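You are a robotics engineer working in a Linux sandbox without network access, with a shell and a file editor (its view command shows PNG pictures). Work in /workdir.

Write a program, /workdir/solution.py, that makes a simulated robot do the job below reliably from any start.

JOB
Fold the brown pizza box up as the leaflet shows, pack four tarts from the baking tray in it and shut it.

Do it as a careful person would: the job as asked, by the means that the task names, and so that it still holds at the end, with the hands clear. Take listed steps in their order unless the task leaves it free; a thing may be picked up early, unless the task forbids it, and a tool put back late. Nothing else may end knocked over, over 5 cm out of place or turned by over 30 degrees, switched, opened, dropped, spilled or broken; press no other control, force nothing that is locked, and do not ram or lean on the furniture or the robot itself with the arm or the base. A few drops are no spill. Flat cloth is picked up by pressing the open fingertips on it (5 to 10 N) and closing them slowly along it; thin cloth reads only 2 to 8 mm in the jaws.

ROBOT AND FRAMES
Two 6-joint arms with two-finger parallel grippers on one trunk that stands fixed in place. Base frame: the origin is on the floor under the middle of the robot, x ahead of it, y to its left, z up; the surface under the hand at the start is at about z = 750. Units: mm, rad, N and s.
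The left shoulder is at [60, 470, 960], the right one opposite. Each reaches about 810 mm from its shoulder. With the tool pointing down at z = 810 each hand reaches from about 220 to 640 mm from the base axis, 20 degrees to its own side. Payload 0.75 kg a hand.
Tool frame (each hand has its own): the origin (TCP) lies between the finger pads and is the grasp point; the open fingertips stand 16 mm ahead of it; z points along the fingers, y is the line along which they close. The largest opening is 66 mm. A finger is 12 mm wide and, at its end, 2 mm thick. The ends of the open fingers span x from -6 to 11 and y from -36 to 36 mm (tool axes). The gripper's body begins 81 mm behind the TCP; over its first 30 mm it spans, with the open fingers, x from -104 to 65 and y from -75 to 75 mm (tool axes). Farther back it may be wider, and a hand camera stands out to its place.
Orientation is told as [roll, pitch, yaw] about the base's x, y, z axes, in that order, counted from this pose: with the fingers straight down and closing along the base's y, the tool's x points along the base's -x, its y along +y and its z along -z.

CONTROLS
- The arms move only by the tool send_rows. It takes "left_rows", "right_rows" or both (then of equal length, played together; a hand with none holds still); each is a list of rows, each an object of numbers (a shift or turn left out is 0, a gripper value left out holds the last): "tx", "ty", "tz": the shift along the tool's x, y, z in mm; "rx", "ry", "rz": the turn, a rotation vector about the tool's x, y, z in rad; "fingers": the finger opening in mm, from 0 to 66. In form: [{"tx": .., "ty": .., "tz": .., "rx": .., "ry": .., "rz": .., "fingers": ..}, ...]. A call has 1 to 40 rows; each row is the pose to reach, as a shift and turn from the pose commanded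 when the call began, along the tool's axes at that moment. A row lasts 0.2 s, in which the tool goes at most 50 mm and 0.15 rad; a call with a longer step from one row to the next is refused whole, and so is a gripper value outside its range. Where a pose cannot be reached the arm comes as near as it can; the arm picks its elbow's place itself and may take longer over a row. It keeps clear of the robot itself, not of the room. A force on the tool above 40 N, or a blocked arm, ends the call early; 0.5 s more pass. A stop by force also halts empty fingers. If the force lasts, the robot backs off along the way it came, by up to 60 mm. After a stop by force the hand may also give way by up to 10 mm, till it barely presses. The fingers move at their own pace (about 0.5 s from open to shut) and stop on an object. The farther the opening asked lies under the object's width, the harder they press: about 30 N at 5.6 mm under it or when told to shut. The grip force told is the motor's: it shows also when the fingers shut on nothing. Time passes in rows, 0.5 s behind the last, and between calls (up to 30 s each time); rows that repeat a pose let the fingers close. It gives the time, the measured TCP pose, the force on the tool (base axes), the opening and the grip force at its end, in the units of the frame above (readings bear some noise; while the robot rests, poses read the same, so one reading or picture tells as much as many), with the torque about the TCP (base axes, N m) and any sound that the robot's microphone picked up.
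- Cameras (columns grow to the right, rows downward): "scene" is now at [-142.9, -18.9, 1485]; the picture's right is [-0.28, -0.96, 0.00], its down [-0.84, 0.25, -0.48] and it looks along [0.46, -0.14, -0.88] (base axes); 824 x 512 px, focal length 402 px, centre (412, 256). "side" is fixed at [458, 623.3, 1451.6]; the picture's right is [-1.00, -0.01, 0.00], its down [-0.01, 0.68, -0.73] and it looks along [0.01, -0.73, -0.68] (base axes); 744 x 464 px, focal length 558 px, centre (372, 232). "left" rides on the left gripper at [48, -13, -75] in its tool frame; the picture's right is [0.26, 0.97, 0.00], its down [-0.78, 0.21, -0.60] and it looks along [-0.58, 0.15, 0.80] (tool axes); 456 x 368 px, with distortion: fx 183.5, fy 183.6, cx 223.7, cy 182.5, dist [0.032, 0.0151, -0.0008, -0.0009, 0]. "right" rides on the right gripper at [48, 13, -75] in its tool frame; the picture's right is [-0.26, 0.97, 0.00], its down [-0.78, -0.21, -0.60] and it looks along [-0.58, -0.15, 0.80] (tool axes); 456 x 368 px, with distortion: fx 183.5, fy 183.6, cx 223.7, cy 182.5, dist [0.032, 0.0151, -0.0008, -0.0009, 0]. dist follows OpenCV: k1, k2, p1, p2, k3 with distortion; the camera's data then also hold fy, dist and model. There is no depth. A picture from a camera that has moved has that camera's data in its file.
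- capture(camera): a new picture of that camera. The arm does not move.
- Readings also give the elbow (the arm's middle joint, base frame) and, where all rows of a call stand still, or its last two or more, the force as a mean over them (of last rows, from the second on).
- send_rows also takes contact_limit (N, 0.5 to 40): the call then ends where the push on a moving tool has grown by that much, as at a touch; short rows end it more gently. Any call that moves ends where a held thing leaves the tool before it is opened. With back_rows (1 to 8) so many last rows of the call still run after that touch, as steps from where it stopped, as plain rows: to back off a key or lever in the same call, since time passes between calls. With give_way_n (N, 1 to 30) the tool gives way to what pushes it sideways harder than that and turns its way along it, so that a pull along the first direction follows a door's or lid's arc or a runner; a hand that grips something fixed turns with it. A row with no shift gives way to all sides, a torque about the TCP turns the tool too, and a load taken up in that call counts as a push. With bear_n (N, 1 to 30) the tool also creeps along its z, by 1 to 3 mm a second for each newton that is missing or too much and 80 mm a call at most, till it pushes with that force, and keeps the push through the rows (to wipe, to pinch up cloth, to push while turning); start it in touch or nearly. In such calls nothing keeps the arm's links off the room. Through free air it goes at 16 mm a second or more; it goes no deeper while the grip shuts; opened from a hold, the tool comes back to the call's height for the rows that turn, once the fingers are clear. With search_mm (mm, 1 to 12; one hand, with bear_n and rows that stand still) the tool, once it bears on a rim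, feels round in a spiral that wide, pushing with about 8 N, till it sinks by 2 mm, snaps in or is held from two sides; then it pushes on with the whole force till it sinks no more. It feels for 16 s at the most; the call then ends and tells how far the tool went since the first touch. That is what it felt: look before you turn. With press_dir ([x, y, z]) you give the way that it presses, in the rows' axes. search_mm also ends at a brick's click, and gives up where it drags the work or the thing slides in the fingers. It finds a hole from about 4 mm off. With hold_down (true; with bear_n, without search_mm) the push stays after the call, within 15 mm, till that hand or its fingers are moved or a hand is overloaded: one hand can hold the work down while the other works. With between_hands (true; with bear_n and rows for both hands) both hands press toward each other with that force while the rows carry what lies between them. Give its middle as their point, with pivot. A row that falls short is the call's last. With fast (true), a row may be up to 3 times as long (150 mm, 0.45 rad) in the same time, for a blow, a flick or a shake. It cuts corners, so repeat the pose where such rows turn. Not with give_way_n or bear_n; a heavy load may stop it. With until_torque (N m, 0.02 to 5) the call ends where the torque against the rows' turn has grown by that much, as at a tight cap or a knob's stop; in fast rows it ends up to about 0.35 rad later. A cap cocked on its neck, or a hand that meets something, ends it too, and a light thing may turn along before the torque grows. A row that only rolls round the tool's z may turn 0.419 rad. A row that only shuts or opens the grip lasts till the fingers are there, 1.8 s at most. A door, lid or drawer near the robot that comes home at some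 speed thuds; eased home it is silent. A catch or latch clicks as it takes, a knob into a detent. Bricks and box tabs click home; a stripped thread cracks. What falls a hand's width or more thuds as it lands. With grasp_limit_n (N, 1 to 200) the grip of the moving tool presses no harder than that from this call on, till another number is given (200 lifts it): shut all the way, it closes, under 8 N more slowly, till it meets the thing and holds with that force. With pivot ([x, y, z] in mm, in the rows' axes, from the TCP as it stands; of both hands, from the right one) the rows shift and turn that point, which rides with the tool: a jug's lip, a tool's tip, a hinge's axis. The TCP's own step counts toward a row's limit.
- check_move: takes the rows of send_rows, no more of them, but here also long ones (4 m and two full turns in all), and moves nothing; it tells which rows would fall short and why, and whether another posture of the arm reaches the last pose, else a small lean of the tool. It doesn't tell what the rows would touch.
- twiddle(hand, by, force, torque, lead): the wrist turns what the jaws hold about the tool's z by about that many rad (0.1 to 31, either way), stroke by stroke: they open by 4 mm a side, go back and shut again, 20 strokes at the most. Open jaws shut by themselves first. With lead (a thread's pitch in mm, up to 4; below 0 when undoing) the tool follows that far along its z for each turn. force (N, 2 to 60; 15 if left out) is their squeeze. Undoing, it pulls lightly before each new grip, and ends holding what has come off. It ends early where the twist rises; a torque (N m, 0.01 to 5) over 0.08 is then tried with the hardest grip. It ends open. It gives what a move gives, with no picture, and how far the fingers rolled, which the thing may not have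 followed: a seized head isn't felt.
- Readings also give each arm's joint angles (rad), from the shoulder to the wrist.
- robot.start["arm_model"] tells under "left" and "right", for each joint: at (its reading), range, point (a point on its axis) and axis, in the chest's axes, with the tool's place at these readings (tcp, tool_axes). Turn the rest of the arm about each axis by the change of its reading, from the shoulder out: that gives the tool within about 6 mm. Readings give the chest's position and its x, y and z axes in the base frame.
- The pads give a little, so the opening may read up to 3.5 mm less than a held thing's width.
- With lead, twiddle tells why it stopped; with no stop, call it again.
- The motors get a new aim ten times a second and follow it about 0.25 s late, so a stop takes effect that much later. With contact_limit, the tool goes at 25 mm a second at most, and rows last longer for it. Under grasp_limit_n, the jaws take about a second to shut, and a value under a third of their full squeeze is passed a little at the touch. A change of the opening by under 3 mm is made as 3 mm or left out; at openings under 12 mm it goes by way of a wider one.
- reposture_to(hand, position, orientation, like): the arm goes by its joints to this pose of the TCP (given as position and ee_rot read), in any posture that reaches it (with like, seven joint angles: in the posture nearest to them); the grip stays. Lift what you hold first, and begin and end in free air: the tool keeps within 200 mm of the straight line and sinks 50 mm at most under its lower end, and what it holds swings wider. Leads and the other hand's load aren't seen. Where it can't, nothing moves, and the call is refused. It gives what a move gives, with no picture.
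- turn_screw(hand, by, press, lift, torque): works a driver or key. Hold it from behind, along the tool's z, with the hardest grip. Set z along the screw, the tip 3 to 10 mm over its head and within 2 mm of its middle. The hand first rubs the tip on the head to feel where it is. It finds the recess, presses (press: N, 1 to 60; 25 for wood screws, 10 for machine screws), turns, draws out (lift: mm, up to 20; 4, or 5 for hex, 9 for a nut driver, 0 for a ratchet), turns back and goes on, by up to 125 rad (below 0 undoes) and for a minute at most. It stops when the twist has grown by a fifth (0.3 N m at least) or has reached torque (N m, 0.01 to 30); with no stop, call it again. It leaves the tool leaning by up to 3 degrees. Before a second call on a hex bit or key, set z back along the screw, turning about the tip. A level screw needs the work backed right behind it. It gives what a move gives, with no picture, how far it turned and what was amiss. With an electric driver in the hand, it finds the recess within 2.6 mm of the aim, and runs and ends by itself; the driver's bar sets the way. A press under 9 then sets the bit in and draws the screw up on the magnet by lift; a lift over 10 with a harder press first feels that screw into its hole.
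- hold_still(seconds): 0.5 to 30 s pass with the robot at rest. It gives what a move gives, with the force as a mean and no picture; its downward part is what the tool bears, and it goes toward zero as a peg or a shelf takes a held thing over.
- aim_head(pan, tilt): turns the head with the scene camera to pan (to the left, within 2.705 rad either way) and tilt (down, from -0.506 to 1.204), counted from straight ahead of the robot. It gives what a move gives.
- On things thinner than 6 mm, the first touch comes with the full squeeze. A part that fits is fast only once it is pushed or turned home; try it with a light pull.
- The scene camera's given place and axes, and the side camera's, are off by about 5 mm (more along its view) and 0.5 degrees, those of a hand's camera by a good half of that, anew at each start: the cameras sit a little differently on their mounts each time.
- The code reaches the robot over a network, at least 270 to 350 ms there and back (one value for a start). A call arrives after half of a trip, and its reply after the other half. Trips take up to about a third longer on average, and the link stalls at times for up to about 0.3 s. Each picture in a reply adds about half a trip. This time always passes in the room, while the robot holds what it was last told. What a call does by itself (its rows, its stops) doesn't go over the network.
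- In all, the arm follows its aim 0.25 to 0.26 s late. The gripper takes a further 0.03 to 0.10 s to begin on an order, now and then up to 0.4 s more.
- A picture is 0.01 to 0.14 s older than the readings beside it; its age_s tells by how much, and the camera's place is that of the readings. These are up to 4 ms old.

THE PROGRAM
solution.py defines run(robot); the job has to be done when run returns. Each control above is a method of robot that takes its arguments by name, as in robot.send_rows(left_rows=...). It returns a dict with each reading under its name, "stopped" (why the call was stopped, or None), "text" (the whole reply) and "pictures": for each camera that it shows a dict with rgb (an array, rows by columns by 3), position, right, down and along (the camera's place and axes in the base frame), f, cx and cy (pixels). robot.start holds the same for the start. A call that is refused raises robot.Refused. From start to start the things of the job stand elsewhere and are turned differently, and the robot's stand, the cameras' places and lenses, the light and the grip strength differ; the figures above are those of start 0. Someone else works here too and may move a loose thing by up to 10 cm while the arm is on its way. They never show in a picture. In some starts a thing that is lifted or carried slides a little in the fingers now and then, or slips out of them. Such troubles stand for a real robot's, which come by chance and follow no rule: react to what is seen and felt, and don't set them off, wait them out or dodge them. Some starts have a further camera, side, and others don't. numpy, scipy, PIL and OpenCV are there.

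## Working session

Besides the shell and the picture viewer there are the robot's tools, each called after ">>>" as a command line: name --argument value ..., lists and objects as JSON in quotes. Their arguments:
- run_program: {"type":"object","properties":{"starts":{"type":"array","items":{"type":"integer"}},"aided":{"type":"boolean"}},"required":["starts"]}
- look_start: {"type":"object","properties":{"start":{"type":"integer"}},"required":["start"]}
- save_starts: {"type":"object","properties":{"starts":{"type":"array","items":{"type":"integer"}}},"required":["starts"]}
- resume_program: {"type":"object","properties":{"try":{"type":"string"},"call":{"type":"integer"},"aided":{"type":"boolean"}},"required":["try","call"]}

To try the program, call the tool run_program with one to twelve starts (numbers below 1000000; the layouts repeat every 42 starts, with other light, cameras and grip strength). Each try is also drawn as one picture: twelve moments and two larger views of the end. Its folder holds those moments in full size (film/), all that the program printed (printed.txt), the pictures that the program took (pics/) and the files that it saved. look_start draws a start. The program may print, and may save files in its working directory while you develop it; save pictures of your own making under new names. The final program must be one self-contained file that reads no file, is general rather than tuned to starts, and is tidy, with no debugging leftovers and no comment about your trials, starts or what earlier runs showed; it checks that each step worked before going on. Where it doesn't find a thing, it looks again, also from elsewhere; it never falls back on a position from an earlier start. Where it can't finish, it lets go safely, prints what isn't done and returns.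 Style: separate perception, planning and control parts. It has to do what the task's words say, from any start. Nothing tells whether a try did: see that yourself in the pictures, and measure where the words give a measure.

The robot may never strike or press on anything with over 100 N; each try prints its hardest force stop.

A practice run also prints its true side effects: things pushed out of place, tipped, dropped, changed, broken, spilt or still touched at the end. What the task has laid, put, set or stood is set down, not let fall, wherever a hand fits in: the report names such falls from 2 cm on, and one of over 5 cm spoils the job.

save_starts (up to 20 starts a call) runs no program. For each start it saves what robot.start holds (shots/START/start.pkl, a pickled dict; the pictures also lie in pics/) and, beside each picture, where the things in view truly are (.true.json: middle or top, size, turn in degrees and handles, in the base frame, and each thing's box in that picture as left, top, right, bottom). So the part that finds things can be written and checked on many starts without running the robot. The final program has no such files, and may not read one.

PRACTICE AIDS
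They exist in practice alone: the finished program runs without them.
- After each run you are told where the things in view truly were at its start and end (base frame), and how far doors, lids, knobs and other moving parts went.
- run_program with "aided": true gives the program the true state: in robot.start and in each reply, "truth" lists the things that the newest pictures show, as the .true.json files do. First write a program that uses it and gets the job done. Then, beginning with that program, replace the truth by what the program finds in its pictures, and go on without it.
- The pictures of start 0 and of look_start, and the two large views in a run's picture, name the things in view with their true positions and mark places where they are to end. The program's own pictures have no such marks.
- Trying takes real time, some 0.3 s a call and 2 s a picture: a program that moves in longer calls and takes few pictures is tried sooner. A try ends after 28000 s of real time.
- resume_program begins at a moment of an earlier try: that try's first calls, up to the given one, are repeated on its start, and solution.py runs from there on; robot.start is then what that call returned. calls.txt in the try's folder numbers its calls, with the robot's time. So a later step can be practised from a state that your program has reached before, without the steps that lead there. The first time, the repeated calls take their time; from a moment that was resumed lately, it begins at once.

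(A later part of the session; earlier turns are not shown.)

>>> run_program --starts '[22,23,25,18,30,20,21,24,3,5,47,54]' --aided true

```text
start 22: the program ran to its end; ended at 473 s after 196 calls; force stops 0; side effects: none; picture: runs/080_start22/film.png
truly, at the start (base frame, mm): brown pizza box middle [324.0, -253.0, 751.0], turned 159.0 degrees; tart middle [325.0, 127.0, 764.0], turned 35.0 degrees; brown pizza box inside top [323.0, -254.0, 753.0], turned 159.0 degrees; tart middle [277.0, 196.0, 764.0], turned 135.0 degrees; tart middle [394.0, 175.0, 764.0], turned 85.0 degrees; tart middle [346.0, 244.0, 764.0], turned -175.0 degrees; baking tray middle [335.0, 186.0, 754.0], turned 35.0 degrees; brown pizza box front wall middle [366.0, -145.0, 751.0], turned to -0.0 degrees (shut 90.0, open 0.0); brown pizza box wall top middle [376.0, -119.0, 751.0], turned to -0.0 degrees (shut 90.0, open 0.0); brown pizza box inner wall middle [386.0, -94.0, 751.0], turned to 0.0 degrees (shut 90.0, open 0.0); brown pizza box right front ear middle [263.0, -103.0, 751.0], turned to -0.0 degrees (shut 90.0, open 0.0); brown pizza box right side middle [221.0, -213.0, 751.0], turned to 0.0 degrees (shut 90.0, open 0.0); brown pizza box left front ear middle [469.0, -183.0, 751.0], turned to -0.0 degrees (shut 90.0, open 0.0); brown pizza box left side middle [427.0, -293.0, 751.0], turned to 0.0 degrees (shut 90.0, open 0.0); brown pizza box back wall middle [282.0, -361.0, 751.0], turned to -0.0 degrees (shut 90.0, open 0.0); brown pizza box right back ear middle [179.0, -320.0, 751.0], turned to 0.0 degrees (shut 90.0, open 0.0)
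truly, at the end (base frame, mm): brown pizza box middle [405.0, -306.0, 752.0], turned -170.0 degrees; tart middle [325.0, 127.0, 764.0], turned 35.0 degrees; brown pizza box inside top [405.0, -308.0, 753.0], turned -170.0 degrees; tart middle [277.0, 196.0, 764.0], turned 135.0 degrees; tart middle [394.0, 175.0, 764.0], turned 85.0 degrees; tart middle [346.0, 244.0, 764.0], turned -175.0 degrees; brown pizza box right back ear middle [357.0, -406.0, 779.0], turned to 83.9 degrees (shut 90.0, open 0.0); brown pizza box back wall middle [424.0, -420.0, 752.0], turned to -0.0 degrees (shut 90.0, open 0.0); brown pizza box left back ear middle [484.0, -383.0, 781.0], turned to 87.0 degrees (shut 90.0, open 0.0); brown pizza box right side middle [316.0, -321.0, 775.0], turned to 81.5 degrees (shut 90.0, open 0.0); brown pizza box lid middle [442.0, -529.0, 751.0], turned to 0.0 degrees (shut 90.0, open 0.0); brown pizza box right lid wing middle [344.0, -549.0, 752.0], turned to 0.2 degrees (shut 90.0, open 0.0); brown pizza box left side middle [495.0, -291.0, 775.0], turned to 77.8 degrees (shut 90.0, open 0.0); red towel middle [316.0, 440.0, 771.0], its own corners [[346.0, 491.0, 751.0], [360.0, 377.0, 751.0], [314.0, 402.0, 787.0], [289.0, 546.0, 751.0]], 27% lying open; brown pizza box right front ear middle [329.0, -228.0, 780.0], turned to 87.3 degrees (shut 90.0, open 0.0); brown pizza box left lid wing middle [542.0, -515.0, 752.0], turned to 0.1 degrees (shut 90.0, open 0.0)
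truly, parts that move: brown pizza box front wall turns from 90 (shut) to 0 (open) degrees: -0 at the start, -0 to 0.9 on the way, 0.9 at the end; brown pizza box wall top turns from 90 (shut) to 0 (open) degrees: -0 at the start, -0.1 to -0 on the way, 0 at the end; brown pizza box inner wall turns from 90 (shut) to 0 (open) degrees: 0 at the start, -0.1 to 0 on the way, -0 at the end; brown pizza box right front ear turns from 90 (shut) to 0 (open) degrees: -0 at the start, -18.7 to 149.3 on the way, 87.3 at the end; brown pizza box right side turns from 90 (shut) to 0 (open) degrees: 0 at the start, 0 to 142.9 on the way, 81.5 at the end; brown pizza box left front ear turns from 90 (shut) to 0 (open) degrees: -0 at the start, -4.2 to 149.5 on the way, 85.4 at the end; brown pizza box left side turns from 90 (shut) to 0 (open) degrees: 0 at the start, 0 to 137.5 on the way, 77.8 at the end; brown pizza box back wall turns from 90 (shut) to 0 (open) degrees: -0 at the start, -0.3 to 0.5 on the way, -0 at the end

start 23: the program ran to its end; ended at 604 s after 242 calls; force stops 1, the hardest at 40 N; side effects: none; picture: runs/080_start23/film.png
truly, at the start (base frame, mm): brown pizza box middle [430.0, -298.0, 751.0], turned -163.0 degrees; tart middle [455.0, 122.0, 764.0], turned 34.0 degrees; brown pizza box inside top [431.0, -299.0, 753.0], turned -163.0 degrees; tart middle [378.0, 87.0, 764.0], turned -66.0 degrees; tart middle [413.0, 10.0, 764.0], turned -16.0 degrees; tart middle [489.0, 45.0, 764.0], turned 84.0 degrees; brown pizza box right front ear middle [290.0, -219.0, 751.0], turned to -0.0 degrees (shut 90.0, open 0.0); brown pizza box front wall middle [396.0, -187.0, 751.0], turned to -0.0 degrees (shut 90.0, open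 0.0); brown pizza box wall top middle [387.0, -161.0, 751.0], turned to -0.0 degrees (shut 90.0, open 0.0); brown pizza box right side middle [325.0, -331.0, 751.0], turned to 0.0 degrees (shut 90.0, open 0.0); brown pizza box inner wall middle [379.0, -136.0, 751.0], turned to 0.0 degrees (shut 90.0, open 0.0); baking tray middle [434.0, 66.0, 754.0], turned -66.0 degrees; brown pizza box left front ear middle [500.0, -153.0, 751.0], turned to -0.0 degrees (shut 90.0, open 0.0); brown pizza box left side middle [536.0, -265.0, 751.0], turned to 0.0 degrees (shut 90.0, open 0.0); brown pizza box right back ear middle [359.0, -441.0, 751.0], turned to 0.0 degrees (shut 90.0, open 0.0); brown pizza box back wall middle [465.0, -408.0, 751.0], turned to -0.0 degrees (shut 90.0, open 0.0)
truly, at the end (base frame, mm): brown pizza box middle [404.0, -292.0, 751.0], turned -178.0 degrees; tart middle [455.0, 122.0, 764.0], turned 34.0 degrees; brown pizza box inside top [404.0, -293.0, 753.0], turned -178.0 degrees; tart middle [378.0, 87.0, 764.0], turned -66.0 degrees; tart middle [413.0, 10.0, 764.0], turned -16.0 degrees; tart middle [489.0, 45.0, 764.0], turned 84.0 degrees; brown pizza box right back ear middle [345.0, -384.0, 778.0], turned to 85.5 degrees (shut 90.0, open 0.0); brown pizza box back wall middle [408.0, -407.0, 751.0], turned to 0.0 degrees (shut 90.0, open 0.0); brown pizza box left back ear middle [470.0, -379.0, 779.0], turned to 87.7 degrees (shut 90.0, open 0.0); brown pizza box right side middle [315.0, -295.0, 776.0], turned to 84.4 degrees (shut 90.0, open 0.0); brown pizza box lid middle [411.0, -518.0, 751.0], turned to -0.0 degrees (shut 90.0, open 0.0); brown pizza box right lid wing middle [311.0, -524.0, 752.0], turned to 0.2 degrees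 (shut 90.0, open 0.0); brown pizza box left side middle [494.0, -289.0, 775.0], turned to 81.9 degrees (shut 90.0, open 0.0); brown pizza box left lid wing middle [512.0, -518.0, 752.0], turned to 0.1 degrees (shut 90.0, open 0.0); brown pizza box right front ear middle [341.0, -203.0, 778.0], turned to 84.5 degrees (shut 90.0, open 0.0); red towel middle [416.0, 390.0, 771.0], its own corners [[446.0, 441.0, 751.0], [460.0, 327.0, 751.0], [414.0, 352.0, 787.0], [389.0, 496.0, 751.0]], 27% lying open
truly, parts that move: brown pizza box right front ear turns from 90 (shut) to 0 (open) degrees: -0 at the start, -25.6 to 145 on the way, 84.5 at the end; brown pizza box front wall turns from 90 (shut) to 0 (open) degrees: -0 at the start, -0 to 0.7 on the way, 0.4 at the end; brown pizza box wall top turns from 90 (shut) to 0 (open) degrees: -0 at the start, -0.1 to -0 on the way, -0 at the end; brown pizza box right side turns from 90 (shut) to 0 (open) degrees: 0 at the start, 0 to 145.4 on the way, 84.4 at the end; brown pizza box inner wall turns from 90 (shut) to 0 (open) degrees: 0 at the start, 0 to 0 on the way, 0 at the end; brown pizza box left front ear turns from 90 (shut) to 0 (open) degrees: -0 at the start, -6.7 to 151.2 on the way, 88.3 at the end; brown pizza box left side turns from 90 (shut) to 0 (open) degrees: 0 at the start, 0 to 139.1 on the way, 81.9 at the end; brown pizza box right back ear turns from 90 (shut) to 0 (open) degrees: 0 at the start, -25.6 to 146.9 on the way, 85.5 at the end

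start 25: the program ran to its end; ended at 700 s after 266 calls; force stops 0; side effects: none; picture: runs/080_start25/film.png
truly, at the start (base frame, mm): brown pizza box middle [513.0, -271.0, 751.0], turned 178.0 degrees; tart middle [557.0, 89.0, 764.0], turned 121.0 degrees; brown pizza box inside top [513.0, -273.0, 753.0], turned 178.0 degrees; tart middle [517.0, 16.0, 764.0], turned 21.0 degrees; tart middle [443.0, 57.0, 764.0], turned -29.0 degrees; tart middle [484.0, 130.0, 764.0], turned 71.0 degrees; brown pizza box right side middle [402.0, -267.0, 751.0], turned to 0.0 degrees (shut 90.0, open 0.0); baking tray middle [500.0, 73.0, 754.0], turned -29.0 degrees; brown pizza box right back ear middle [398.0, -382.0, 751.0], turned to 0.0 degrees (shut 90.0, open 0.0); brown pizza box right front ear middle [407.0, -150.0, 751.0], turned to -0.0 degrees (shut 90.0, open 0.0); brown pizza box front wall middle [517.0, -155.0, 751.0], turned to -0.0 degrees (shut 90.0, open 0.0); brown pizza box back wall middle [509.0, -387.0, 751.0], turned to -0.0 degrees (shut 90.0, open 0.0); brown pizza box wall top middle [518.0, -128.0, 751.0], turned to -0.0 degrees (shut 90.0, open 0.0); brown pizza box inner wall middle [519.0, -101.0, 751.0], turned to 0.0 degrees (shut 90.0, open 0.0); brown pizza box left side middle [624.0, -275.0, 751.0], turned to 0.0 degrees (shut 90.0, open 0.0); brown pizza box right lid wing middle [404.0, -497.0, 751.0], turned to 0.0 degrees (shut 90.0, open 0.0)
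truly, at the end (base frame, mm): brown pizza box middle [-70.0, -312.0, 75.0], turned 110.0 degrees; tart middle [557.0, 89.0, 764.0], turned 121.0 degrees; tart middle [517.0, 16.0, 764.0], turned 21.0 degrees; tart middle [443.0, 57.0, 764.0], turned -29.0 degrees; tart middle [484.0, 130.0, 764.0], turned 71.0 degrees; red towel middle [466.0, 390.0, 771.0], its own corners [[496.0, 440.0, 751.0], [510.0, 327.0, 751.0], [464.0, 352.0, 787.0], [439.0, 496.0, 751.0]], 27% lying open
truly, parts that move: brown pizza box right side turns from 90 (shut) to 0 (open) degrees: 0 at the start, 0 to 144.6 on the way, 85.6 at the end; brown pizza box right back ear turns from 90 (shut) to 0 (open) degrees: 0 at the start, -23.7 to 146.9 on the way, 85 at the end; brown pizza box right front ear turns from 90 (shut) to 0 (open) degrees: -0 at the start, -23.7 to 80 on the way, 25.3 at the end; brown pizza box front wall turns from 90 (shut) to 0 (open) degrees: -0 at the start, -2 to 0.5 on the way, -2 at the end; brown pizza box back wall turns from 90 (shut) to 0 (open) degrees: -0 at the start, -2.6 to 1 on the way, -2.6 at the end; brown pizza box wall top turns from 90 (shut) to 0 (open) degrees: -0 at the start, -0 to 0.4 on the way, 0.4 at the end; brown pizza box inner wall turns from 90 (shut) to 0 (open) degrees: 0 at the start, 0 to 0.2 on the way, 0.2 at the end; brown pizza box left side turns from 90 (shut) to 0 (open) degrees: 0 at the start, 0 to 139.9 on the way, 82.9 at the end

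start 18: the program ran to its end; ended at 701 s after 288 calls; force stops 0; side effects: none; picture: runs/080_start18/film.png
truly, at the start (base frame, mm): brown pizza box middle [503.0, -144.0, 751.0], turned -171.0 degrees; tart middle [506.0, 162.0, 764.0], turned -18.0 degrees; brown pizza box inside top [503.0, -146.0, 753.0], turned -171.0 degrees; tart middle [488.0, 244.0, 764.0], turned -118.0 degrees; tart middle [570.0, 262.0, 764.0], turned -168.0 degrees; tart middle [588.0, 180.0, 764.0], turned -68.0 degrees; brown pizza box right side middle [393.0, -161.0, 751.0], turned to 0.0 degrees (shut 90.0, open 0.0); brown pizza box right front ear middle [376.0, -45.0, 751.0], turned to -0.0 degrees (shut 90.0, open 0.0); brown pizza box front wall middle [485.0, -30.0, 751.0], turned to -0.0 degrees (shut 90.0, open 0.0); brown pizza box right back ear middle [411.0, -275.0, 751.0], turned to 0.0 degrees (shut 90.0, open 0.0); brown pizza box wall top middle [481.0, -3.0, 751.0], turned to -0.0 degrees (shut 90.0, open 0.0); brown pizza box inner wall middle [477.0, 24.0, 751.0], turned to 0.0 degrees (shut 90.0, open 0.0); brown pizza box back wall middle [520.0, -259.0, 751.0], turned to -0.0 degrees (shut 90.0, open 0.0); red towel middle [466.0, 490.0, 771.0], its own corners [[496.0, 540.0, 751.0], [510.0, 427.0, 751.0], [464.0, 452.0, 787.0], [439.0, 596.0, 751.0]], 27% lying open; brown pizza box left side middle [612.0, -127.0, 751.0], turned to 0.0 degrees (shut 90.0, open 0.0); brown pizza box left front ear middle [594.0, -11.0, 751.0], turned to -0.0 degrees (shut 90.0, open 0.0)
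truly, at the end (base frame, mm): brown pizza box middle [488.0, -353.0, 752.0], turned -162.0 degrees; tart middle [506.0, 162.0, 764.0], turned -18.0 degrees; brown pizza box inside top [489.0, -355.0, 753.0], turned -162.0 degrees; tart middle [488.0, 244.0, 764.0], turned -118.0 degrees; tart middle [570.0, 262.0, 764.0], turned -168.0 degrees; tart middle [588.0, 180.0, 764.0], turned -68.0 degrees; brown pizza box right back ear middle [453.0, -457.0, 780.0], turned to 89.2 degrees (shut 90.0, open 0.0); brown pizza box back wall middle [523.0, -464.0, 752.0], turned to -0.0 degrees (shut 90.0, open 0.0); brown pizza box left back ear middle [578.0, -419.0, 781.0], turned to 87.3 degrees (shut 90.0, open 0.0); brown pizza box right side middle [401.0, -381.0, 775.0], turned to 78.5 degrees (shut 90.0, open 0.0); brown pizza box lid middle [556.0, -569.0, 751.0], turned to 0.0 degrees (shut 90.0, open 0.0); brown pizza box right lid wing middle [461.0, -603.0, 752.0], turned to 0.2 degrees (shut 90.0, open 0.0); brown pizza box left side middle [576.0, -326.0, 775.0], turned to 76.5 degrees (shut 90.0, open 0.0); brown pizza box right front ear middle [401.0, -286.0, 781.0], turned to 86.1 degrees (shut 90.0, open 0.0); brown pizza box left lid wing middle [653.0, -542.0, 752.0], turned to 0.1 degrees (shut 90.0, open 0.0); brown pizza box left front ear middle [522.0, -248.0, 782.0], turned to 85.4 degrees (shut 90.0, open 0.0)
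truly, parts that move: brown pizza box right side turns from 90 (shut) to 0 (open) degrees: 0 at the start, 0 to 136.2 on the way, 78.5 at the end; brown pizza box right front ear turns from 90 (shut) to 0 (open) degrees: -0 at the start, -4.4 to 148 on the way, 86.1 at the end; brown pizza box front wall turns from 90 (shut) to 0 (open) degrees: -0 at the start, -0 to 0.9 on the way, 0.9 at the end; brown pizza box right back ear turns from 90 (shut) to 0 (open) degrees: 0 at the start, -4.5 to 150.5 on the way, 89.2 at the end; brown pizza box wall top turns from 90 (shut) to 0 (open) degrees: -0 at the start, -0.1 to -0 on the way, -0 at the end; brown pizza box inner wall turns from 90 (shut) to 0 (open) degrees: 0 at the start, -0.1 to 0 on the way, -0.1 at the end; brown pizza box back wall turns from 90 (shut) to 0 (open) degrees: -0 at the start, -0.5 to 0.9 on the way, -0 at the end; brown pizza box left side turns from 90 (shut) to 0 (open) degrees: 0 at the start, 0 to 138.7 on the way, 76.5 at the end

start 30: the program ran to its end; ended at 570 s after 230 calls; force stops 0; side effects: none; picture: runs/080_start30/film.png
truly, at the start (base frame, mm): brown pizza box middle [475.0, -316.0, 751.0], turned -175.0 degrees; tart middle [397.0, 14.0, 764.0], turned 122.0 degrees; brown pizza box inside top [475.0, -318.0, 753.0], turned -175.0 degrees; tart middle [475.0, 46.0, 764.0], turned 172.0 degrees; tart middle [507.0, -31.0, 764.0], turned 72.0 degrees; tart middle [429.0, -64.0, 764.0], turned 22.0 degrees; baking tray middle [452.0, -9.0, 754.0], turned 22.0 degrees; brown pizza box inner wall middle [461.0, -146.0, 751.0], turned to 0.0 degrees (shut 90.0, open 0.0); brown pizza box wall top middle [463.0, -173.0, 751.0], turned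 to -0.0 degrees (shut 90.0, open 0.0); brown pizza box right front ear middle [355.0, -208.0, 751.0], turned to -0.0 degrees (shut 90.0, open 0.0); brown pizza box front wall middle [465.0, -200.0, 751.0], turned to -0.0 degrees (shut 90.0, open 0.0); brown pizza box right back ear middle [375.0, -440.0, 751.0], turned to 0.0 degrees (shut 90.0, open 0.0); brown pizza box right side middle [365.0, -325.0, 751.0], turned to 0.0 degrees (shut 90.0, open 0.0); brown pizza box back wall middle [485.0, -431.0, 751.0], turned to -0.0 degrees (shut 90.0, open 0.0); brown pizza box right lid wing middle [394.0, -553.0, 751.0], turned to 0.0 degrees (shut 90.0, open 0.0); brown pizza box left front ear middle [575.0, -190.0, 751.0], turned to -0.0 degrees (shut 90.0, open 0.0)
truly, at the end (base frame, mm): brown pizza box middle [413.0, -355.0, 752.0], turned 175.0 degrees; tart middle [397.0, 14.0, 764.0], turned 122.0 degrees; brown pizza box inside top [413.0, -357.0, 753.0], turned 175.0 degrees; tart middle [475.0, 46.0, 764.0], turned 172.0 degrees; tart middle [507.0, -31.0, 764.0], turned 72.0 degrees; tart middle [429.0, -64.0, 764.0], turned 22.0 degrees; brown pizza box right back ear middle [342.0, -439.0, 780.0], turned to 86.9 degrees (shut 90.0, open 0.0); brown pizza box left back ear middle [469.0, -449.0, 779.0], turned to 87.8 degrees (shut 90.0, open 0.0); brown pizza box back wall middle [403.0, -470.0, 752.0], turned to -0.1 degrees (shut 90.0, open 0.0); brown pizza box right side middle [322.0, -347.0, 775.0], turned to 80.0 degrees (shut 90.0, open 0.0); brown pizza box lid middle [394.0, -580.0, 751.0], turned to 0.1 degrees (shut 90.0, open 0.0); brown pizza box left side middle [502.0, -362.0, 775.0], turned to 81.6 degrees (shut 90.0, open 0.0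); brown pizza box right lid wing middle [294.0, -575.0, 752.0], turned to 0.1 degrees (shut 90.0, open 0.0); brown pizza box left lid wing middle [495.0, -592.0, 752.0], turned to 0.2 degrees (shut 90.0, open 0.0); brown pizza box right front ear middle [358.0, -259.0, 780.0], turned to 84.4 degrees (shut 90.0, open 0.0); brown pizza box left front ear middle [481.0, -271.0, 780.0], turned to 88.0 degrees (shut 90.0, open 0.0)
truly, parts that move: brown pizza box inner wall turns from 90 (shut) to 0 (open) degrees: 0 at the start, 0 to 0.1 on the way, 0 at the end; brown pizza box wall top turns from 90 (shut) to 0 (open) degrees: -0 at the start, -0 to -0 on the way, 0 at the end; brown pizza box right front ear turns from 90 (shut) to 0 (open) degrees: -0 at the start, -2.6 to 144.9 on the way, 84.4 at the end; brown pizza box front wall turns from 90 (shut) to 0 (open) degrees: -0 at the start, -0 to 0.5 on the way, 0.5 at the end; brown pizza box right back ear turns from 90 (shut) to 0 (open) degrees: 0 at the start, -2.6 to 149.2 on the way, 86.9 at the end; brown pizza box right side turns from 90 (shut) to 0 (open) degrees: 0 at the start, 0 to 135.7 on the way, 80 at the end; brown pizza box back wall turns from 90 (shut) to 0 (open) degrees: -0 at the start, -0.5 to 0.2 on the way, -0.1 at the end; brown pizza box right lid wing turns from 90 (shut) to 0 (open) degrees: 0 at the start, 0 to 0.1 on the way, 0.1 at the end

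start 20: the program ran to its end; ended at 512 s after 213 calls; force stops 0; side effects: none; picture: runs/080_start20/film.png
truly, at the start (base frame, mm): brown pizza box middle [403.0, -201.0, 751.0], turned 153.0 degrees; tart middle [370.0, 91.0, 764.0], turned 28.0 degrees; brown pizza box inside top [402.0, -203.0, 753.0], turned 153.0 degrees; tart middle [331.0, 165.0, 764.0], turned 128.0 degrees; tart middle [445.0, 130.0, 764.0], turned 78.0 degrees; tart middle [406.0, 204.0, 764.0], turned 178.0 degrees; baking tray middle [388.0, 147.0, 754.0], turned 28.0 degrees; brown pizza box right side middle [304.0, -151.0, 751.0], turned to 0.0 degrees (shut 90.0, open 0.0); brown pizza box right front ear middle [358.0, -46.0, 751.0], turned to -0.0 degrees (shut 90.0, open 0.0); brown pizza box right back ear middle [252.0, -253.0, 751.0], turned to 0.0 degrees (shut 90.0, open 0.0); brown pizza box front wall middle [456.0, -98.0, 751.0], turned to -0.0 degrees (shut 90.0, open 0.0); brown pizza box back wall middle [350.0, -304.0, 751.0], turned to -0.0 degrees (shut 90.0, open 0.0); brown pizza box wall top middle [468.0, -74.0, 751.0], turned to -0.0 degrees (shut 90.0, open 0.0); brown pizza box inner wall middle [480.0, -50.0, 751.0], turned to 0.0 degrees (shut 90.0, open 0.0); brown pizza box left side middle [502.0, -252.0, 751.0], turned to 0.0 degrees (shut 90.0, open 0.0); brown pizza box right lid wing middle [209.0, -360.0, 751.0], turned to 0.0 degrees (shut 90.0, open 0.0)
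truly, at the end (base frame, mm): brown pizza box middle [391.0, -301.0, 751.0], turned -172.0 degrees; tart middle [370.0, 91.0, 764.0], turned 28.0 degrees; brown pizza box inside top [391.0, -303.0, 753.0], turned -172.0 degrees; tart middle [331.0, 165.0, 764.0], turned 128.0 degrees; tart middle [445.0, 130.0, 764.0], turned 78.0 degrees; tart middle [406.0, 204.0, 764.0], turned 178.0 degrees; brown pizza box right back ear middle [340.0, -398.0, 780.0], turned to 87.9 degrees (shut 90.0, open 0.0); brown pizza box back wall middle [407.0, -416.0, 751.0], turned to -0.0 degrees (shut 90.0, open 0.0); brown pizza box left back ear middle [465.0, -381.0, 779.0], turned to 88.0 degrees (shut 90.0, open 0.0); brown pizza box right side middle [301.0, -314.0, 775.0], turned to 80.3 degrees (shut 90.0, open 0.0); brown pizza box lid middle [422.0, -525.0, 751.0], turned to 0.0 degrees (shut 90.0, open 0.0); brown pizza box right lid wing middle [322.0, -542.0, 752.0], turned to 0.1 degrees (shut 90.0, open 0.0); brown pizza box left side middle [480.0, -289.0, 775.0], turned to 82.7 degrees (shut 90.0, open 0.0); brown pizza box left lid wing middle [522.0, -515.0, 752.0], turned to 0.1 degrees (shut 90.0, open 0.0); red towel middle [366.0, 440.0, 771.0], its own corners [[396.0, 491.0, 751.0], [410.0, 377.0, 751.0], [364.0, 402.0, 787.0], [339.0, 546.0, 751.0]], 27% lying open; brown pizza box right front ear middle [318.0, -221.0, 780.0], turned to 87.8 degrees (shut 90.0, open 0.0)
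truly, parts that move: brown pizza box right side turns from 90 (shut) to 0 (open) degrees: 0 at the start, 0 to 141.4 on the way, 80.3 at the end; brown pizza box right front ear turns from 90 (shut) to 0 (open) degrees: -0 at the start, -14.3 to 150.3 on the way, 87.8 at the end; brown pizza box right back ear turns from 90 (shut) to 0 (open) degrees: 0 at the start, -14.2 to 150.4 on the way, 87.9 at the end; brown pizza box front wall turns from 90 (shut) to 0 (open) degrees: -0 at the start, -0 to 1.1 on the way, 0.8 at the end; brown pizza box back wall turns from 90 (shut) to 0 (open) degrees: -0 at the start, -1.4 to 0.2 on the way, -0 at the end; brown pizza box wall top turns from 90 (shut) to 0 (open) degrees: -0 at the start, -0 to -0 on the way, 0 at the end; brown pizza box inner wall turns from 90 (shut) to 0 (open) degrees: 0 at the start, 0 to 0 on the way, -0 at the end; brown pizza box left side turns from 90 (shut) to 0 (open) degrees: 0 at the start, 0 to 138.8 on the way, 82.7 at the end

start 21: the program ran to its end; ended at 557 s after 220 calls; force stops 0; side effects: none; picture: runs/080_start21/film.png
truly, at the start (base frame, mm): brown pizza box middle [302.0, -155.0, 751.0], turned -169.0 degrees; tart middle [372.0, 148.0, 764.0], turned -24.0 degrees; brown pizza box inside top [303.0, -156.0, 753.0], turned -169.0 degrees; tart middle [456.0, 157.0, 764.0], turned -74.0 degrees; tart middle [363.0, 231.0, 764.0], turned -124.0 degrees; tart middle [447.0, 240.0, 764.0], turned -174.0 degrees; brown pizza box front wall middle [281.0, -41.0, 751.0], turned to -0.0 degrees (shut 90.0, open 0.0); brown pizza box left front ear middle [389.0, -19.0, 751.0], turned to -0.0 degrees (shut 90.0, open 0.0); brown pizza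 box left side middle [411.0, -134.0, 751.0], turned to 0.0 degrees (shut 90.0, open 0.0); brown pizza box wall top middle [276.0, -14.0, 751.0], turned to -0.0 degrees (shut 90.0, open 0.0); brown pizza box inner wall middle [271.0, 13.0, 751.0], turned to 0.0 degrees (shut 90.0, open 0.0); brown pizza box right side middle [194.0, -175.0, 751.0], turned to 0.0 degrees (shut 90.0, open 0.0); baking tray middle [409.0, 194.0, 754.0], turned -174.0 degrees; brown pizza box left back ear middle [432.0, -248.0, 751.0], turned to 0.0 degrees (shut 90.0, open 0.0); brown pizza box back wall middle [324.0, -268.0, 751.0], turned to -0.0 degrees (shut 90.0, open 0.0); brown pizza box right back ear middle [215.0, -288.0, 751.0], turned to 0.0 degrees (shut 90.0, open 0.0)
truly, at the end (base frame, mm): brown pizza box middle [411.0, -315.0, 752.0], turned -167.0 degrees; tart middle [372.0, 148.0, 764.0], turned -24.0 degrees; brown pizza box inside top [412.0, -317.0, 753.0], turned -167.0 degrees; tart middle [456.0, 157.0, 764.0], turned -74.0 degrees; tart middle [363.0, 231.0, 764.0], turned -124.0 degrees; tart middle [447.0, 240.0, 764.0], turned -174.0 degrees; brown pizza box right back ear middle [370.0, -418.0, 779.0], turned to 84.1 degrees (shut 90.0, open 0.0); brown pizza box left back ear middle [495.0, -387.0, 780.0], turned to 87.5 degrees (shut 90.0, open 0.0); brown pizza box back wall middle [438.0, -428.0, 752.0], turned to -0.0 degrees (shut 90.0, open 0.0); brown pizza box right side middle [324.0, -336.0, 775.0], turned to 82.0 degrees (shut 90.0, open 0.0); brown pizza box lid middle [463.0, -535.0, 751.0], turned to 0.0 degrees (shut 90.0, open 0.0); brown pizza box right lid wing middle [366.0, -562.0, 752.0], turned to 0.2 degrees (shut 90.0, open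 0.0); brown pizza box left side middle [500.0, -294.0, 775.0], turned to 78.9 degrees (shut 90.0, open 0.0); brown pizza box left lid wing middle [562.0, -515.0, 752.0], turned to 0.1 degrees (shut 90.0, open 0.0); brown pizza box right front ear middle [331.0, -242.0, 779.0], turned to 86.8 degrees (shut 90.0, open 0.0); red towel middle [316.0, 540.0, 771.0], its own corners [[346.0, 591.0, 751.0], [360.0, 477.0, 751.0], [314.0, 502.0, 787.0], [289.0, 646.0, 751.0]], 27% lying open
truly, parts that move: brown pizza box front wall turns from 90 (shut) to 0 (open) degrees: -0 at the start, -0 to 0.9 on the way, 0.9 at the end; brown pizza box left front ear turns from 90 (shut) to 0 (open) degrees: -0 at the start, -8.8 to 149.8 on the way, 81 at the end; brown pizza box left side turns from 90 (shut) to 0 (open) degrees: 0 at the start, 0 to 138.7 on the way, 78.9 at the end; brown pizza box wall top turns from 90 (shut) to 0 (open) degrees: -0 at the start, -0 to 0.1 on the way, 0.1 at the end; brown pizza box inner wall turns from 90 (shut) to 0 (open) degrees: 0 at the start, 0 to 0 on the way, 0 at the end; brown pizza box right side turns from 90 (shut) to 0 (open) degrees: 0 at the start, 0 to 141.4 on the way, 82 at the end; brown pizza box left back ear turns from 90 (shut) to 0 (open) degrees: 0 at the start, -8.8 to 150.1 on the way, 87.5 at the end; brown pizza box back wall turns from 90 (shut) to 0 (open) degrees: -0 at the start, -0.3 to 0.5 on the way, -0 at the end

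start 24: the program ran to its end; ended at 665 s after 281 calls; force stops 3, the hardest at 40 N; side effects: none; picture: runs/080_start24/film.png
truly, at the start (base frame, mm): brown pizza box middle [474.0, -240.0, 751.0], turned -155.0 degrees; tart middle [576.0, 134.0, 764.0], turned 104.0 degrees; brown pizza box inside top [475.0, -242.0, 753.0], turned -155.0 degrees; tart middle [458.0, 136.0, 764.0], turned -46.0 degrees; tart middle [518.0, 194.0, 764.0], turned 54.0 degrees; tart middle [516.0, 76.0, 764.0], turned 4.0 degrees; brown pizza box right front ear middle [324.0, -182.0, 751.0], turned to -0.0 degrees (shut 90.0, open 0.0); brown pizza box wall top middle [413.0, -111.0, 751.0], turned to -0.0 degrees (shut 90.0, open 0.0); brown pizza box inner wall middle [401.0, -87.0, 751.0], turned to 0.0 degrees (shut 90.0, open 0.0); brown pizza box front wall middle [425.0, -136.0, 751.0], turned to -0.0 degrees (shut 90.0, open 0.0); brown pizza box right side middle [374.0, -288.0, 751.0], turned to 0.0 degrees (shut 90.0, open 0.0); baking tray middle [517.0, 135.0, 754.0], turned -46.0 degrees; brown pizza box left front ear middle [524.0, -87.0, 751.0], turned to -0.0 degrees (shut 90.0, open 0.0); brown pizza box left side middle [574.0, -193.0, 751.0], turned to 0.0 degrees (shut 90.0, open 0.0); brown pizza box right back ear middle [424.0, -392.0, 751.0], turned to 0.0 degrees (shut 90.0, open 0.0); brown pizza box back wall middle [524.0, -345.0, 751.0], turned to -0.0 degrees (shut 90.0, open 0.0)
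truly, at the end (base frame, mm): brown pizza box middle [414.0, -304.0, 752.0], turned 179.0 degrees; tart middle [576.0, 134.0, 764.0], turned 104.0 degrees; brown pizza box inside top [414.0, -305.0, 753.0], turned 179.0 degrees; tart middle [458.0, 136.0, 764.0], turned -46.0 degrees; tart middle [518.0, 194.0, 764.0], turned 54.0 degrees; tart middle [516.0, 76.0, 764.0], turned 4.0 degrees; brown pizza box right back ear middle [349.0, -392.0, 779.0], turned to 87.8 degrees (shut 90.0, open 0.0); brown pizza box back wall middle [412.0, -419.0, 752.0], turned to -0.0 degrees (shut 90.0, open 0.0); brown pizza box left back ear middle [475.0, -394.0, 779.0], turned to 87.1 degrees (shut 90.0, open 0.0); brown pizza box right side middle [323.0, -302.0, 775.0], turned to 81.1 degrees (shut 90.0, open 0.0); brown pizza box lid middle [410.0, -530.0, 751.0], turned to 0.0 degrees (shut 90.0, open 0.0); brown pizza box right lid wing middle [309.0, -531.0, 752.0], turned to 0.1 degrees (shut 90.0, open 0.0); brown pizza box left side middle [503.0, -305.0, 775.0], turned to 83.0 degrees (shut 90.0, open 0.0); brown pizza box left lid wing middle [511.0, -535.0, 752.0], turned to 0.1 degrees (shut 90.0, open 0.0); brown pizza box right front ear middle [354.0, -213.0, 780.0], turned to 87.1 degrees (shut 90.0, open 0.0); red towel middle [416.0, 440.0, 771.0], its own corners [[446.0, 491.0, 751.0], [460.0, 377.0, 751.0], [414.0, 402.0, 787.0], [389.0, 546.0, 751.0]], 27% lying open
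truly, parts that move: brown pizza box right front ear turns from 90 (shut) to 0 (open) degrees: -0 at the start, -14.6 to 149.9 on the way, 87.1 at the end; brown pizza box wall top turns from 90 (shut) to 0 (open) degrees: -0 at the start, -0 to -0 on the way, -0 at the end; brown pizza box inner wall turns from 90 (shut) to 0 (open) degrees: 0 at the start, 0 to 0 on the way, -0 at the end; brown pizza box front wall turns from 90 (shut) to 0 (open) degrees: -0 at the start, -0 to 1.1 on the way, 0.7 at the end; brown pizza box right side turns from 90 (shut) to 0 (open) degrees: 0 at the start, 0 to 141.5 on the way, 81.1 at the end; brown pizza box left front ear turns from 90 (shut) to 0 (open) degrees: -0 at the start, -6.6 to 147.2 on the way, 86 at the end; brown pizza box left side turns from 90 (shut) to 0 (open) degrees: 0 at the start, 0 to 139 on the way, 83 at the end; brown pizza box right back ear turns from 90 (shut) to 0 (open) degrees: 0 at the start, -14.6 to 150.5 on the way, 87.8 at the end

start 3: the program ran to its end; ended at 502 s after 219 calls; force stops 0; side effects: none; picture: runs/080_start3/film.png
truly, at the start (base frame, mm): brown pizza box middle [511.0, -267.0, 751.0], turned 166.0 degrees; tart middle [624.0, 110.0, 764.0], turned -25.0 degrees; brown pizza box inside top [510.0, -269.0, 753.0], turned 166.0 degrees; tart middle [555.0, 158.0, 764.0], turned -125.0 degrees; tart middle [506.0, 90.0, 764.0], turned -75.0 degrees; tart middle [575.0, 41.0, 764.0], turned 25.0 degrees; baking tray middle [565.0, 100.0, 754.0], turned -125.0 degrees; brown pizza box right front ear middle [433.0, -126.0, 751.0], turned to -0.0 degrees (shut 90.0, open 0.0); brown pizza box right side middle [404.0, -240.0, 751.0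], turned to 0.0 degrees (shut 90.0, open 0.0); brown pizza box right back ear middle [375.0, -352.0, 751.0], turned to 0.0 degrees (shut 90.0, open 0.0); brown pizza box inner wall middle [553.0, -103.0, 751.0], turned to 0.0 degrees (shut 90.0, open 0.0); brown pizza box wall top middle [546.0, -129.0, 751.0], turned to -0.0 degrees (shut 90.0, open 0.0); brown pizza box front wall middle [540.0, -155.0, 751.0], turned to -0.0 degrees (shut 90.0, open 0.0); red towel middle [416.0, 440.0, 771.0], its own corners [[446.0, 491.0, 751.0], [460.0, 377.0, 751.0], [414.0, 402.0, 787.0], [389.0, 546.0, 751.0]], 27% lying open; brown pizza box back wall middle [482.0, -380.0, 751.0], turned to -0.0 degrees (shut 90.0, open 0.0)
truly, at the end (base frame, mm): brown pizza box middle [444.0, -302.0, 752.0], turned -177.0 degrees; tart middle [624.0, 110.0, 764.0], turned -25.0 degrees; brown pizza box inside top [444.0, -304.0, 753.0], turned -177.0 degrees; tart middle [555.0, 158.0, 764.0], turned -125.0 degrees; tart middle [506.0, 90.0, 764.0], turned -75.0 degrees; tart middle [575.0, 41.0, 764.0], turned 25.0 degrees; brown pizza box right back ear middle [384.0, -396.0, 781.0], turned to 85.9 degrees (shut 90.0, open 0.0); brown pizza box left back ear middle [514.0, -389.0, 780.0], turned to 83.7 degrees (shut 90.0, open 0.0); brown pizza box back wall middle [451.0, -418.0, 752.0], turned to -0.0 degrees (shut 90.0, open 0.0); brown pizza box lid middle [457.0, -528.0, 751.0], turned to 0.0 degrees (shut 90.0, open 0.0); brown pizza box right side middle [353.0, -307.0, 775.0], turned to 77.7 degrees (shut 90.0, open 0.0); brown pizza box right lid wing middle [357.0, -537.0, 752.0], turned to 0.2 degrees (shut 90.0, open 0.0); brown pizza box left side middle [535.0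, -297.0, 775.0], turned to 79.2 degrees (shut 90.0, open 0.0); brown pizza box left lid wing middle [558.0, -525.0, 752.0], turned to 0.1 degrees (shut 90.0, open 0.0); brown pizza box right front ear middle [376.0, -217.0, 781.0], turned to 88.1 degrees (shut 90.0, open 0.0); red towel middle [416.0, 440.0, 771.0], its own corners [[446.0, 491.0, 751.0], [460.0, 377.0, 751.0], [414.0, 402.0, 787.0], [389.0, 546.0, 751.0]], 27% lying open
truly, parts that move: brown pizza box right front ear turns from 90 (shut) to 0 (open) degrees: -0 at the start, -1.4 to 150.6 on the way, 88.1 at the end; brown pizza box right side turns from 90 (shut) to 0 (open) degrees: 0 at the start, 0 to 134.2 on the way, 77.7 at the end; brown pizza box right back ear turns from 90 (shut) to 0 (open) degrees: 0 at the start, -1.4 to 147.6 on the way, 85.9 at the end; brown pizza box inner wall turns from 90 (shut) to 0 (open) degrees: 0 at the start, 0 to 0 on the way, -0 at the end; brown pizza box wall top turns from 90 (shut) to 0 (open) degrees: -0 at the start, -0 to -0 on the way, 0 at the end; brown pizza box front wall turns from 90 (shut) to 0 (open) degrees: -0 at the start, -0 to 0.9 on the way, 0.9 at the end; brown pizza box back wall turns from 90 (shut) to 0 (open) degrees: -0 at the start, -0.8 to 0.3 on the way, -0 at the end; brown pizza box right lid wing turns from 90 (shut) to 0 (open) degrees: 0 at the start, 0 to 0.2 on the way, 0.2 at the end

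start 5: the program ran to its end; ended at 566 s after 255 calls; force stops 0; side effects: none; picture: runs/080_start5/film.png
truly, at the start (base frame, mm): brown pizza box middle [415.0, -205.0, 751.0], turned 157.0 degrees; tart middle [436.0, 130.0, 764.0], turned -126.0 degrees; brown pizza box inside top [414.0, -206.0, 753.0], turned 157.0 degrees; tart middle [427.0, 47.0, 764.0], turned -176.0 degrees; tart middle [511.0, 38.0, 764.0], turned 84.0 degrees; tart middle [519.0, 122.0, 764.0], turned 134.0 degrees; brown pizza box right side middle [313.0, -161.0, 751.0], turned to -0.0 degrees (shut 90.0, open 0.0); brown pizza box right front ear middle [360.0, -53.0, 751.0], turned to -0.0 degrees (shut 90.0, open 0.0); brown pizza box right back ear middle [268.0, -267.0, 751.0], turned to 0.0 degrees (shut 90.0, open 0.0); brown pizza box front wall middle [461.0, -98.0, 751.0], turned to -0.0 degrees (shut 90.0, open 0.0); brown pizza box back wall middle [369.0, -311.0, 751.0], turned to -0.0 degrees (shut 90.0, open 0.0); baking tray middle [473.0, 84.0, 754.0], turned 84.0 degrees; brown pizza box wall top middle [471.0, -73.0, 751.0], turned to -0.0 degrees (shut 90.0, open 0.0); brown pizza box inner wall middle [482.0, -48.0, 751.0], turned to 0.0 degrees (shut 90.0, open 0.0); brown pizza box left side middle [517.0, -248.0, 751.0], turned to -0.0 degrees (shut 90.0, open 0.0); brown pizza box right lid wing middle [232.0, -376.0, 751.0], turned to 0.0 degrees (shut 90.0, open 0.0)
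truly, at the end (base frame, mm): brown pizza box middle [442.0, -296.0, 751.0], turned -166.0 degrees; tart middle [436.0, 130.0, 764.0], turned -126.0 degrees; brown pizza box inside top [442.0, -298.0, 753.0], turned -166.0 degrees; tart middle [427.0, 47.0, 764.0], turned -176.0 degrees; tart middle [511.0, 38.0, 764.0], turned 84.0 degrees; tart middle [519.0, 122.0, 764.0], turned 134.0 degrees; brown pizza box right back ear middle [402.0, -400.0, 779.0], turned to 82.6 degrees (shut 90.0, open 0.0); brown pizza box left back ear middle [530.0, -371.0, 781.0], turned to 78.0 degrees (shut 90.0, open 0.0); brown pizza box back wall middle [470.0, -408.0, 751.0], turned to 0.0 degrees (shut 90.0, open 0.0); brown pizza box lid middle [497.0, -516.0, 751.0], turned to -0.0 degrees (shut 90.0, open 0.0); brown pizza box right side middle [354.0, -318.0, 775.0], turned to 81.9 degrees (shut 90.0, open 0.0); brown pizza box right lid wing middle [400.0, -543.0, 752.0], turned to 0.0 degrees (shut 90.0, open 0.0); brown pizza box left side middle [532.0, -274.0, 775.0], turned to 75.1 degrees (shut 90.0, open 0.0); brown pizza box left lid wing middle [595.0, -494.0, 752.0], turned to 0.3 degrees (shut 90.0, open 0.0); brown pizza box right front ear middle [361.0, -225.0, 779.0], turned to 89.7 degrees (shut 90.0, open 0.0); red towel middle [416.0, 390.0, 771.0], its own corners [[446.0, 441.0, 751.0], [460.0, 327.0, 751.0], [414.0, 352.0, 787.0], [389.0, 496.0, 751.0]], 27% lying open
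truly, parts that move: brown pizza box right side turns from 90 (shut) to 0 (open) degrees: -0 at the start, -0 to 138.4 on the way, 81.9 at the end; brown pizza box right front ear turns from 90 (shut) to 0 (open) degrees: -0 at the start, -5.6 to 152.8 on the way, 89.7 at the end; brown pizza box right back ear turns from 90 (shut) to 0 (open) degrees: 0 at the start, -5.8 to 143.2 on the way, 82.6 at the end; brown pizza box front wall turns from 90 (shut) to 0 (open) degrees: -0 at the start, -0 to 1 on the way, 0.6 at the end; brown pizza box back wall turns from 90 (shut) to 0 (open) degrees: -0 at the start, -0.8 to 1 on the way, 0 at the end; brown pizza box wall top turns from 90 (shut) to 0 (open) degrees: -0 at the start, -0.1 to -0 on the way, 0 at the end; brown pizza box inner wall turns from 90 (shut) to 0 (open) degrees: 0 at the start, 0 to 0 on the way, -0 at the end; brown pizza box left side turns from 90 (shut) to 0 (open) degrees: -0 at the start, -0 to 138.8 on the way, 75.1 at the end

start 47: the program ran to its end; ended at 609 s after 272 calls; force stops 1, the hardest at 40 N; side effects: none; picture: runs/080_start47/film.png
truly, at the start (base frame, mm): brown pizza box middle [415.0, -205.0, 751.0], turned 157.0 degrees; tart middle [436.0, 130.0, 764.0], turned -126.0 degrees; brown pizza box inside top [414.0, -206.0, 753.0], turned 157.0 degrees; tart middle [427.0, 47.0, 764.0], turned -176.0 degrees; tart middle [511.0, 38.0, 764.0], turned 84.0 degrees; tart middle [519.0, 122.0, 764.0], turned 134.0 degrees; baking tray middle [473.0, 84.0, 754.0], turned 84.0 degrees; brown pizza box right front ear middle [360.0, -53.0, 751.0], turned to -0.0 degrees (shut 90.0, open 0.0); brown pizza box back wall middle [369.0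, -311.0, 751.0], turned to -0.0 degrees (shut 90.0, open 0.0); brown pizza box right side middle [313.0, -161.0, 751.0], turned to -0.0 degrees (shut 90.0, open 0.0); brown pizza box right back ear middle [268.0, -267.0, 751.0], turned to 0.0 degrees (shut 90.0, open 0.0); brown pizza box inner wall middle [482.0, -48.0, 751.0], turned to 0.0 degrees (shut 90.0, open 0.0); brown pizza box left side middle [517.0, -248.0, 751.0], turned to -0.0 degrees (shut 90.0, open 0.0); brown pizza box wall top middle [471.0, -73.0, 751.0], turned to -0.0 degrees (shut 90.0, open 0.0); brown pizza box left back ear middle [471.0, -354.0, 751.0], turned to 0.0 degrees (shut 90.0, open 0.0); brown pizza box front wall middle [461.0, -98.0, 751.0], turned to -0.0 degrees (shut 90.0, open 0.0)
truly, at the end (base frame, mm): brown pizza box middle [450.0, -308.0, 751.0], turned -162.0 degrees; tart middle [436.0, 130.0, 764.0], turned -126.0 degrees; brown pizza box inside top [450.0, -310.0, 753.0], turned -162.0 degrees; tart middle [427.0, 47.0, 764.0], turned -176.0 degrees; tart middle [511.0, 38.0, 764.0], turned 84.0 degrees; tart middle [519.0, 122.0, 764.0], turned 134.0 degrees; brown pizza box right back ear middle [419.0, -414.0, 778.0], turned to 84.6 degrees (shut 90.0, open 0.0); brown pizza box left back ear middle [541.0, -373.0, 782.0], turned to 85.7 degrees (shut 90.0, open 0.0); brown pizza box back wall middle [486.0, -418.0, 751.0], turned to 0.0 degrees (shut 90.0, open 0.0); brown pizza box lid middle [521.0, -523.0, 751.0], turned to -0.0 degrees (shut 90.0, open 0.0); brown pizza box right side middle [365.0, -336.0, 776.0], turned to 83.5 degrees (shut 90.0, open 0.0); brown pizza box right lid wing middle [426.0, -558.0, 752.0], turned to 0.3 degrees (shut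 90.0, open 0.0); brown pizza box left side middle [538.0, -279.0, 775.0], turned to 74.5 degrees (shut 90.0, open 0.0); brown pizza box left lid wing middle [617.0, -494.0, 752.0], turned to 0.1 degrees (shut 90.0, open 0.0); brown pizza box right front ear middle [364.0, -242.0, 779.0], turned to 87.1 degrees (shut 90.0, open 0.0); red towel middle [416.0, 390.0, 771.0], its own corners [[446.0, 441.0, 751.0], [460.0, 327.0, 751.0], [414.0, 352.0, 787.0], [389.0, 496.0, 751.0]], 27% lying open
truly, parts that move: brown pizza box right front ear turns from 90 (shut) to 0 (open) degrees: -0 at the start, -12.1 to 148.4 on the way, 87.1 at the end; brown pizza box back wall turns from 90 (shut) to 0 (open) degrees: -0 at the start, -1.5 to 0.5 on the way, 0 at the end; brown pizza box right side turns from 90 (shut) to 0 (open) degrees: -0 at the start, -0 to 140.3 on the way, 83.5 at the end; brown pizza box right back ear turns from 90 (shut) to 0 (open) degrees: 0 at the start, -12.1 to 146 on the way, 84.6 at the end; brown pizza box inner wall turns from 90 (shut) to 0 (open) degrees: 0 at the start, 0 to 0 on the way, -0 at the end; brown pizza box left side turns from 90 (shut) to 0 (open) degrees: -0 at the start, -0 to 134.6 on the way, 74.5 at the end; brown pizza box wall top turns from 90 (shut) to 0 (open) degrees: -0 at the start, -0 to -0 on the way, -0 at the end; brown pizza box left back ear turns from 90 (shut) to 0 (open) degrees: 0 at the start, -0.5 to 147.5 on the way, 85.7 at the end

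start 54: the program ran to its end; ended at 621 s after 263 calls; force stops 1, the hardest at 40 N; side effects: none; picture: runs/080_start54/film.png
truly, at the start (base frame, mm): brown pizza box middle [434.0, -283.0, 751.0], turned 175.0 degrees; tart middle [408.0, 77.0, 764.0], turned -11.0 degrees; brown pizza box inside top [433.0, -284.0, 753.0], turned 175.0 degrees; tart middle [329.0, 107.0, 764.0], turned -111.0 degrees; tart middle [377.0, -2.0, 764.0], turned 39.0 degrees; tart middle [299.0, 29.0, 764.0], turned -61.0 degrees; baking tray middle [353.0, 53.0, 754.0], turned -111.0 degrees; brown pizza box back wall middle [424.0, -398.0, 751.0], turned to -0.0 degrees (shut 90.0, open 0.0); brown pizza box right back ear middle [314.0, -388.0, 751.0], turned to 0.0 degrees (shut 90.0, open 0.0); brown pizza box right side middle [323.0, -273.0, 751.0], turned to 0.0 degrees (shut 90.0, open 0.0); brown pizza box left back ear middle [534.0, -406.0, 751.0], turned to 0.0 degrees (shut 90.0, open 0.0); brown pizza box left side middle [544.0, -292.0, 751.0], turned to 0.0 degrees (shut 90.0, open 0.0); brown pizza box lid middle [415.0, -508.0, 751.0], turned to 0.0 degrees (shut 90.0, open 0.0); brown pizza box inner wall middle [448.0, -113.0, 751.0], turned to 0.0 degrees (shut 90.0, open 0.0); brown pizza box front wall middle [443.0, -167.0, 751.0], turned to -0.0 degrees (shut 90.0, open 0.0); brown pizza box right lid wing middle [314.0, -503.0, 751.0], turned to 0.0 degrees (shut 90.0, open 0.0)
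truly, at the end (base frame, mm): brown pizza box middle [455.0, -333.0, 752.0], turned -160.0 degrees; tart middle [408.0, 77.0, 764.0], turned -11.0 degrees; brown pizza box inside top [456.0, -335.0, 753.0], turned -160.0 degrees; tart middle [329.0, 107.0, 764.0], turned -111.0 degrees; tart middle [377.0, -2.0, 764.0], turned 39.0 degrees; tart middle [299.0, 29.0, 764.0], turned -61.0 degrees; brown pizza box right back ear middle [426.0, -440.0, 780.0], turned to 86.0 degrees (shut 90.0, open 0.0); brown pizza box back wall middle [496.0, -442.0, 752.0], turned to -0.0 degrees (shut 90.0, open 0.0); brown pizza box right side middle [370.0, -365.0, 775.0], turned to 78.6 degrees (shut 90.0, open 0.0); brown pizza box left back ear middle [548.0, -394.0, 781.0], turned to 87.9 degrees (shut 90.0, open 0.0); brown pizza box lid middle [534.0, -545.0, 751.0], turned to 0.0 degrees (shut 90.0, open 0.0); brown pizza box right lid wing middle [441.0, -583.0, 752.0], turned to 0.1 degrees (shut 90.0, open 0.0); brown pizza box left side middle [541.0, -301.0, 775.0], turned to 76.8 degrees (shut 90.0, open 0.0); brown pizza box right front ear middle [365.0, -270.0, 781.0], turned to 84.9 degrees (shut 90.0, open 0.0); red towel middle [366.0, 390.0, 771.0], its own corners [[396.0, 441.0, 751.0], [410.0, 327.0, 751.0], [364.0, 352.0, 787.0], [339.0, 496.0, 751.0]], 27% lying open; brown pizza box left lid wing middle [630.0, -513.0, 752.0], turned to 0.2 degrees (shut 90.0, open 0.0)
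truly, parts that move: brown pizza box back wall turns from 90 (shut) to 0 (open) degrees: -0 at the start, -0.3 to 0.7 on the way, -0 at the end; brown pizza box right back ear turns from 90 (shut) to 0 (open) degrees: 0 at the start, -7.2 to 147.5 on the way, 86 at the end; brown pizza box right side turns from 90 (shut) to 0 (open) degrees: 0 at the start, 0 to 138 on the way, 78.6 at the end; brown pizza box left back ear turns from 90 (shut) to 0 (open) degrees: 0 at the start, -3.7 to 150.7 on the way, 87.9 at the end; brown pizza box left side turns from 90 (shut) to 0 (open) degrees: 0 at the start, 0 to 137 on the way, 76.8 at the end; brown pizza box lid turns from 90 (shut) to 0 (open) degrees: 0 at the start, -0.1 to 0.2 on the way, 0 at the end; brown pizza box inner wall turns from 90 (shut) to 0 (open) degrees: 0 at the start, -0.1 to 0 on the way, -0 at the end; brown pizza box front wall turns from 90 (shut) to 0 (open) degrees: -0 at the start, -0 to 0.9 on the way, 0.9 at the end
```

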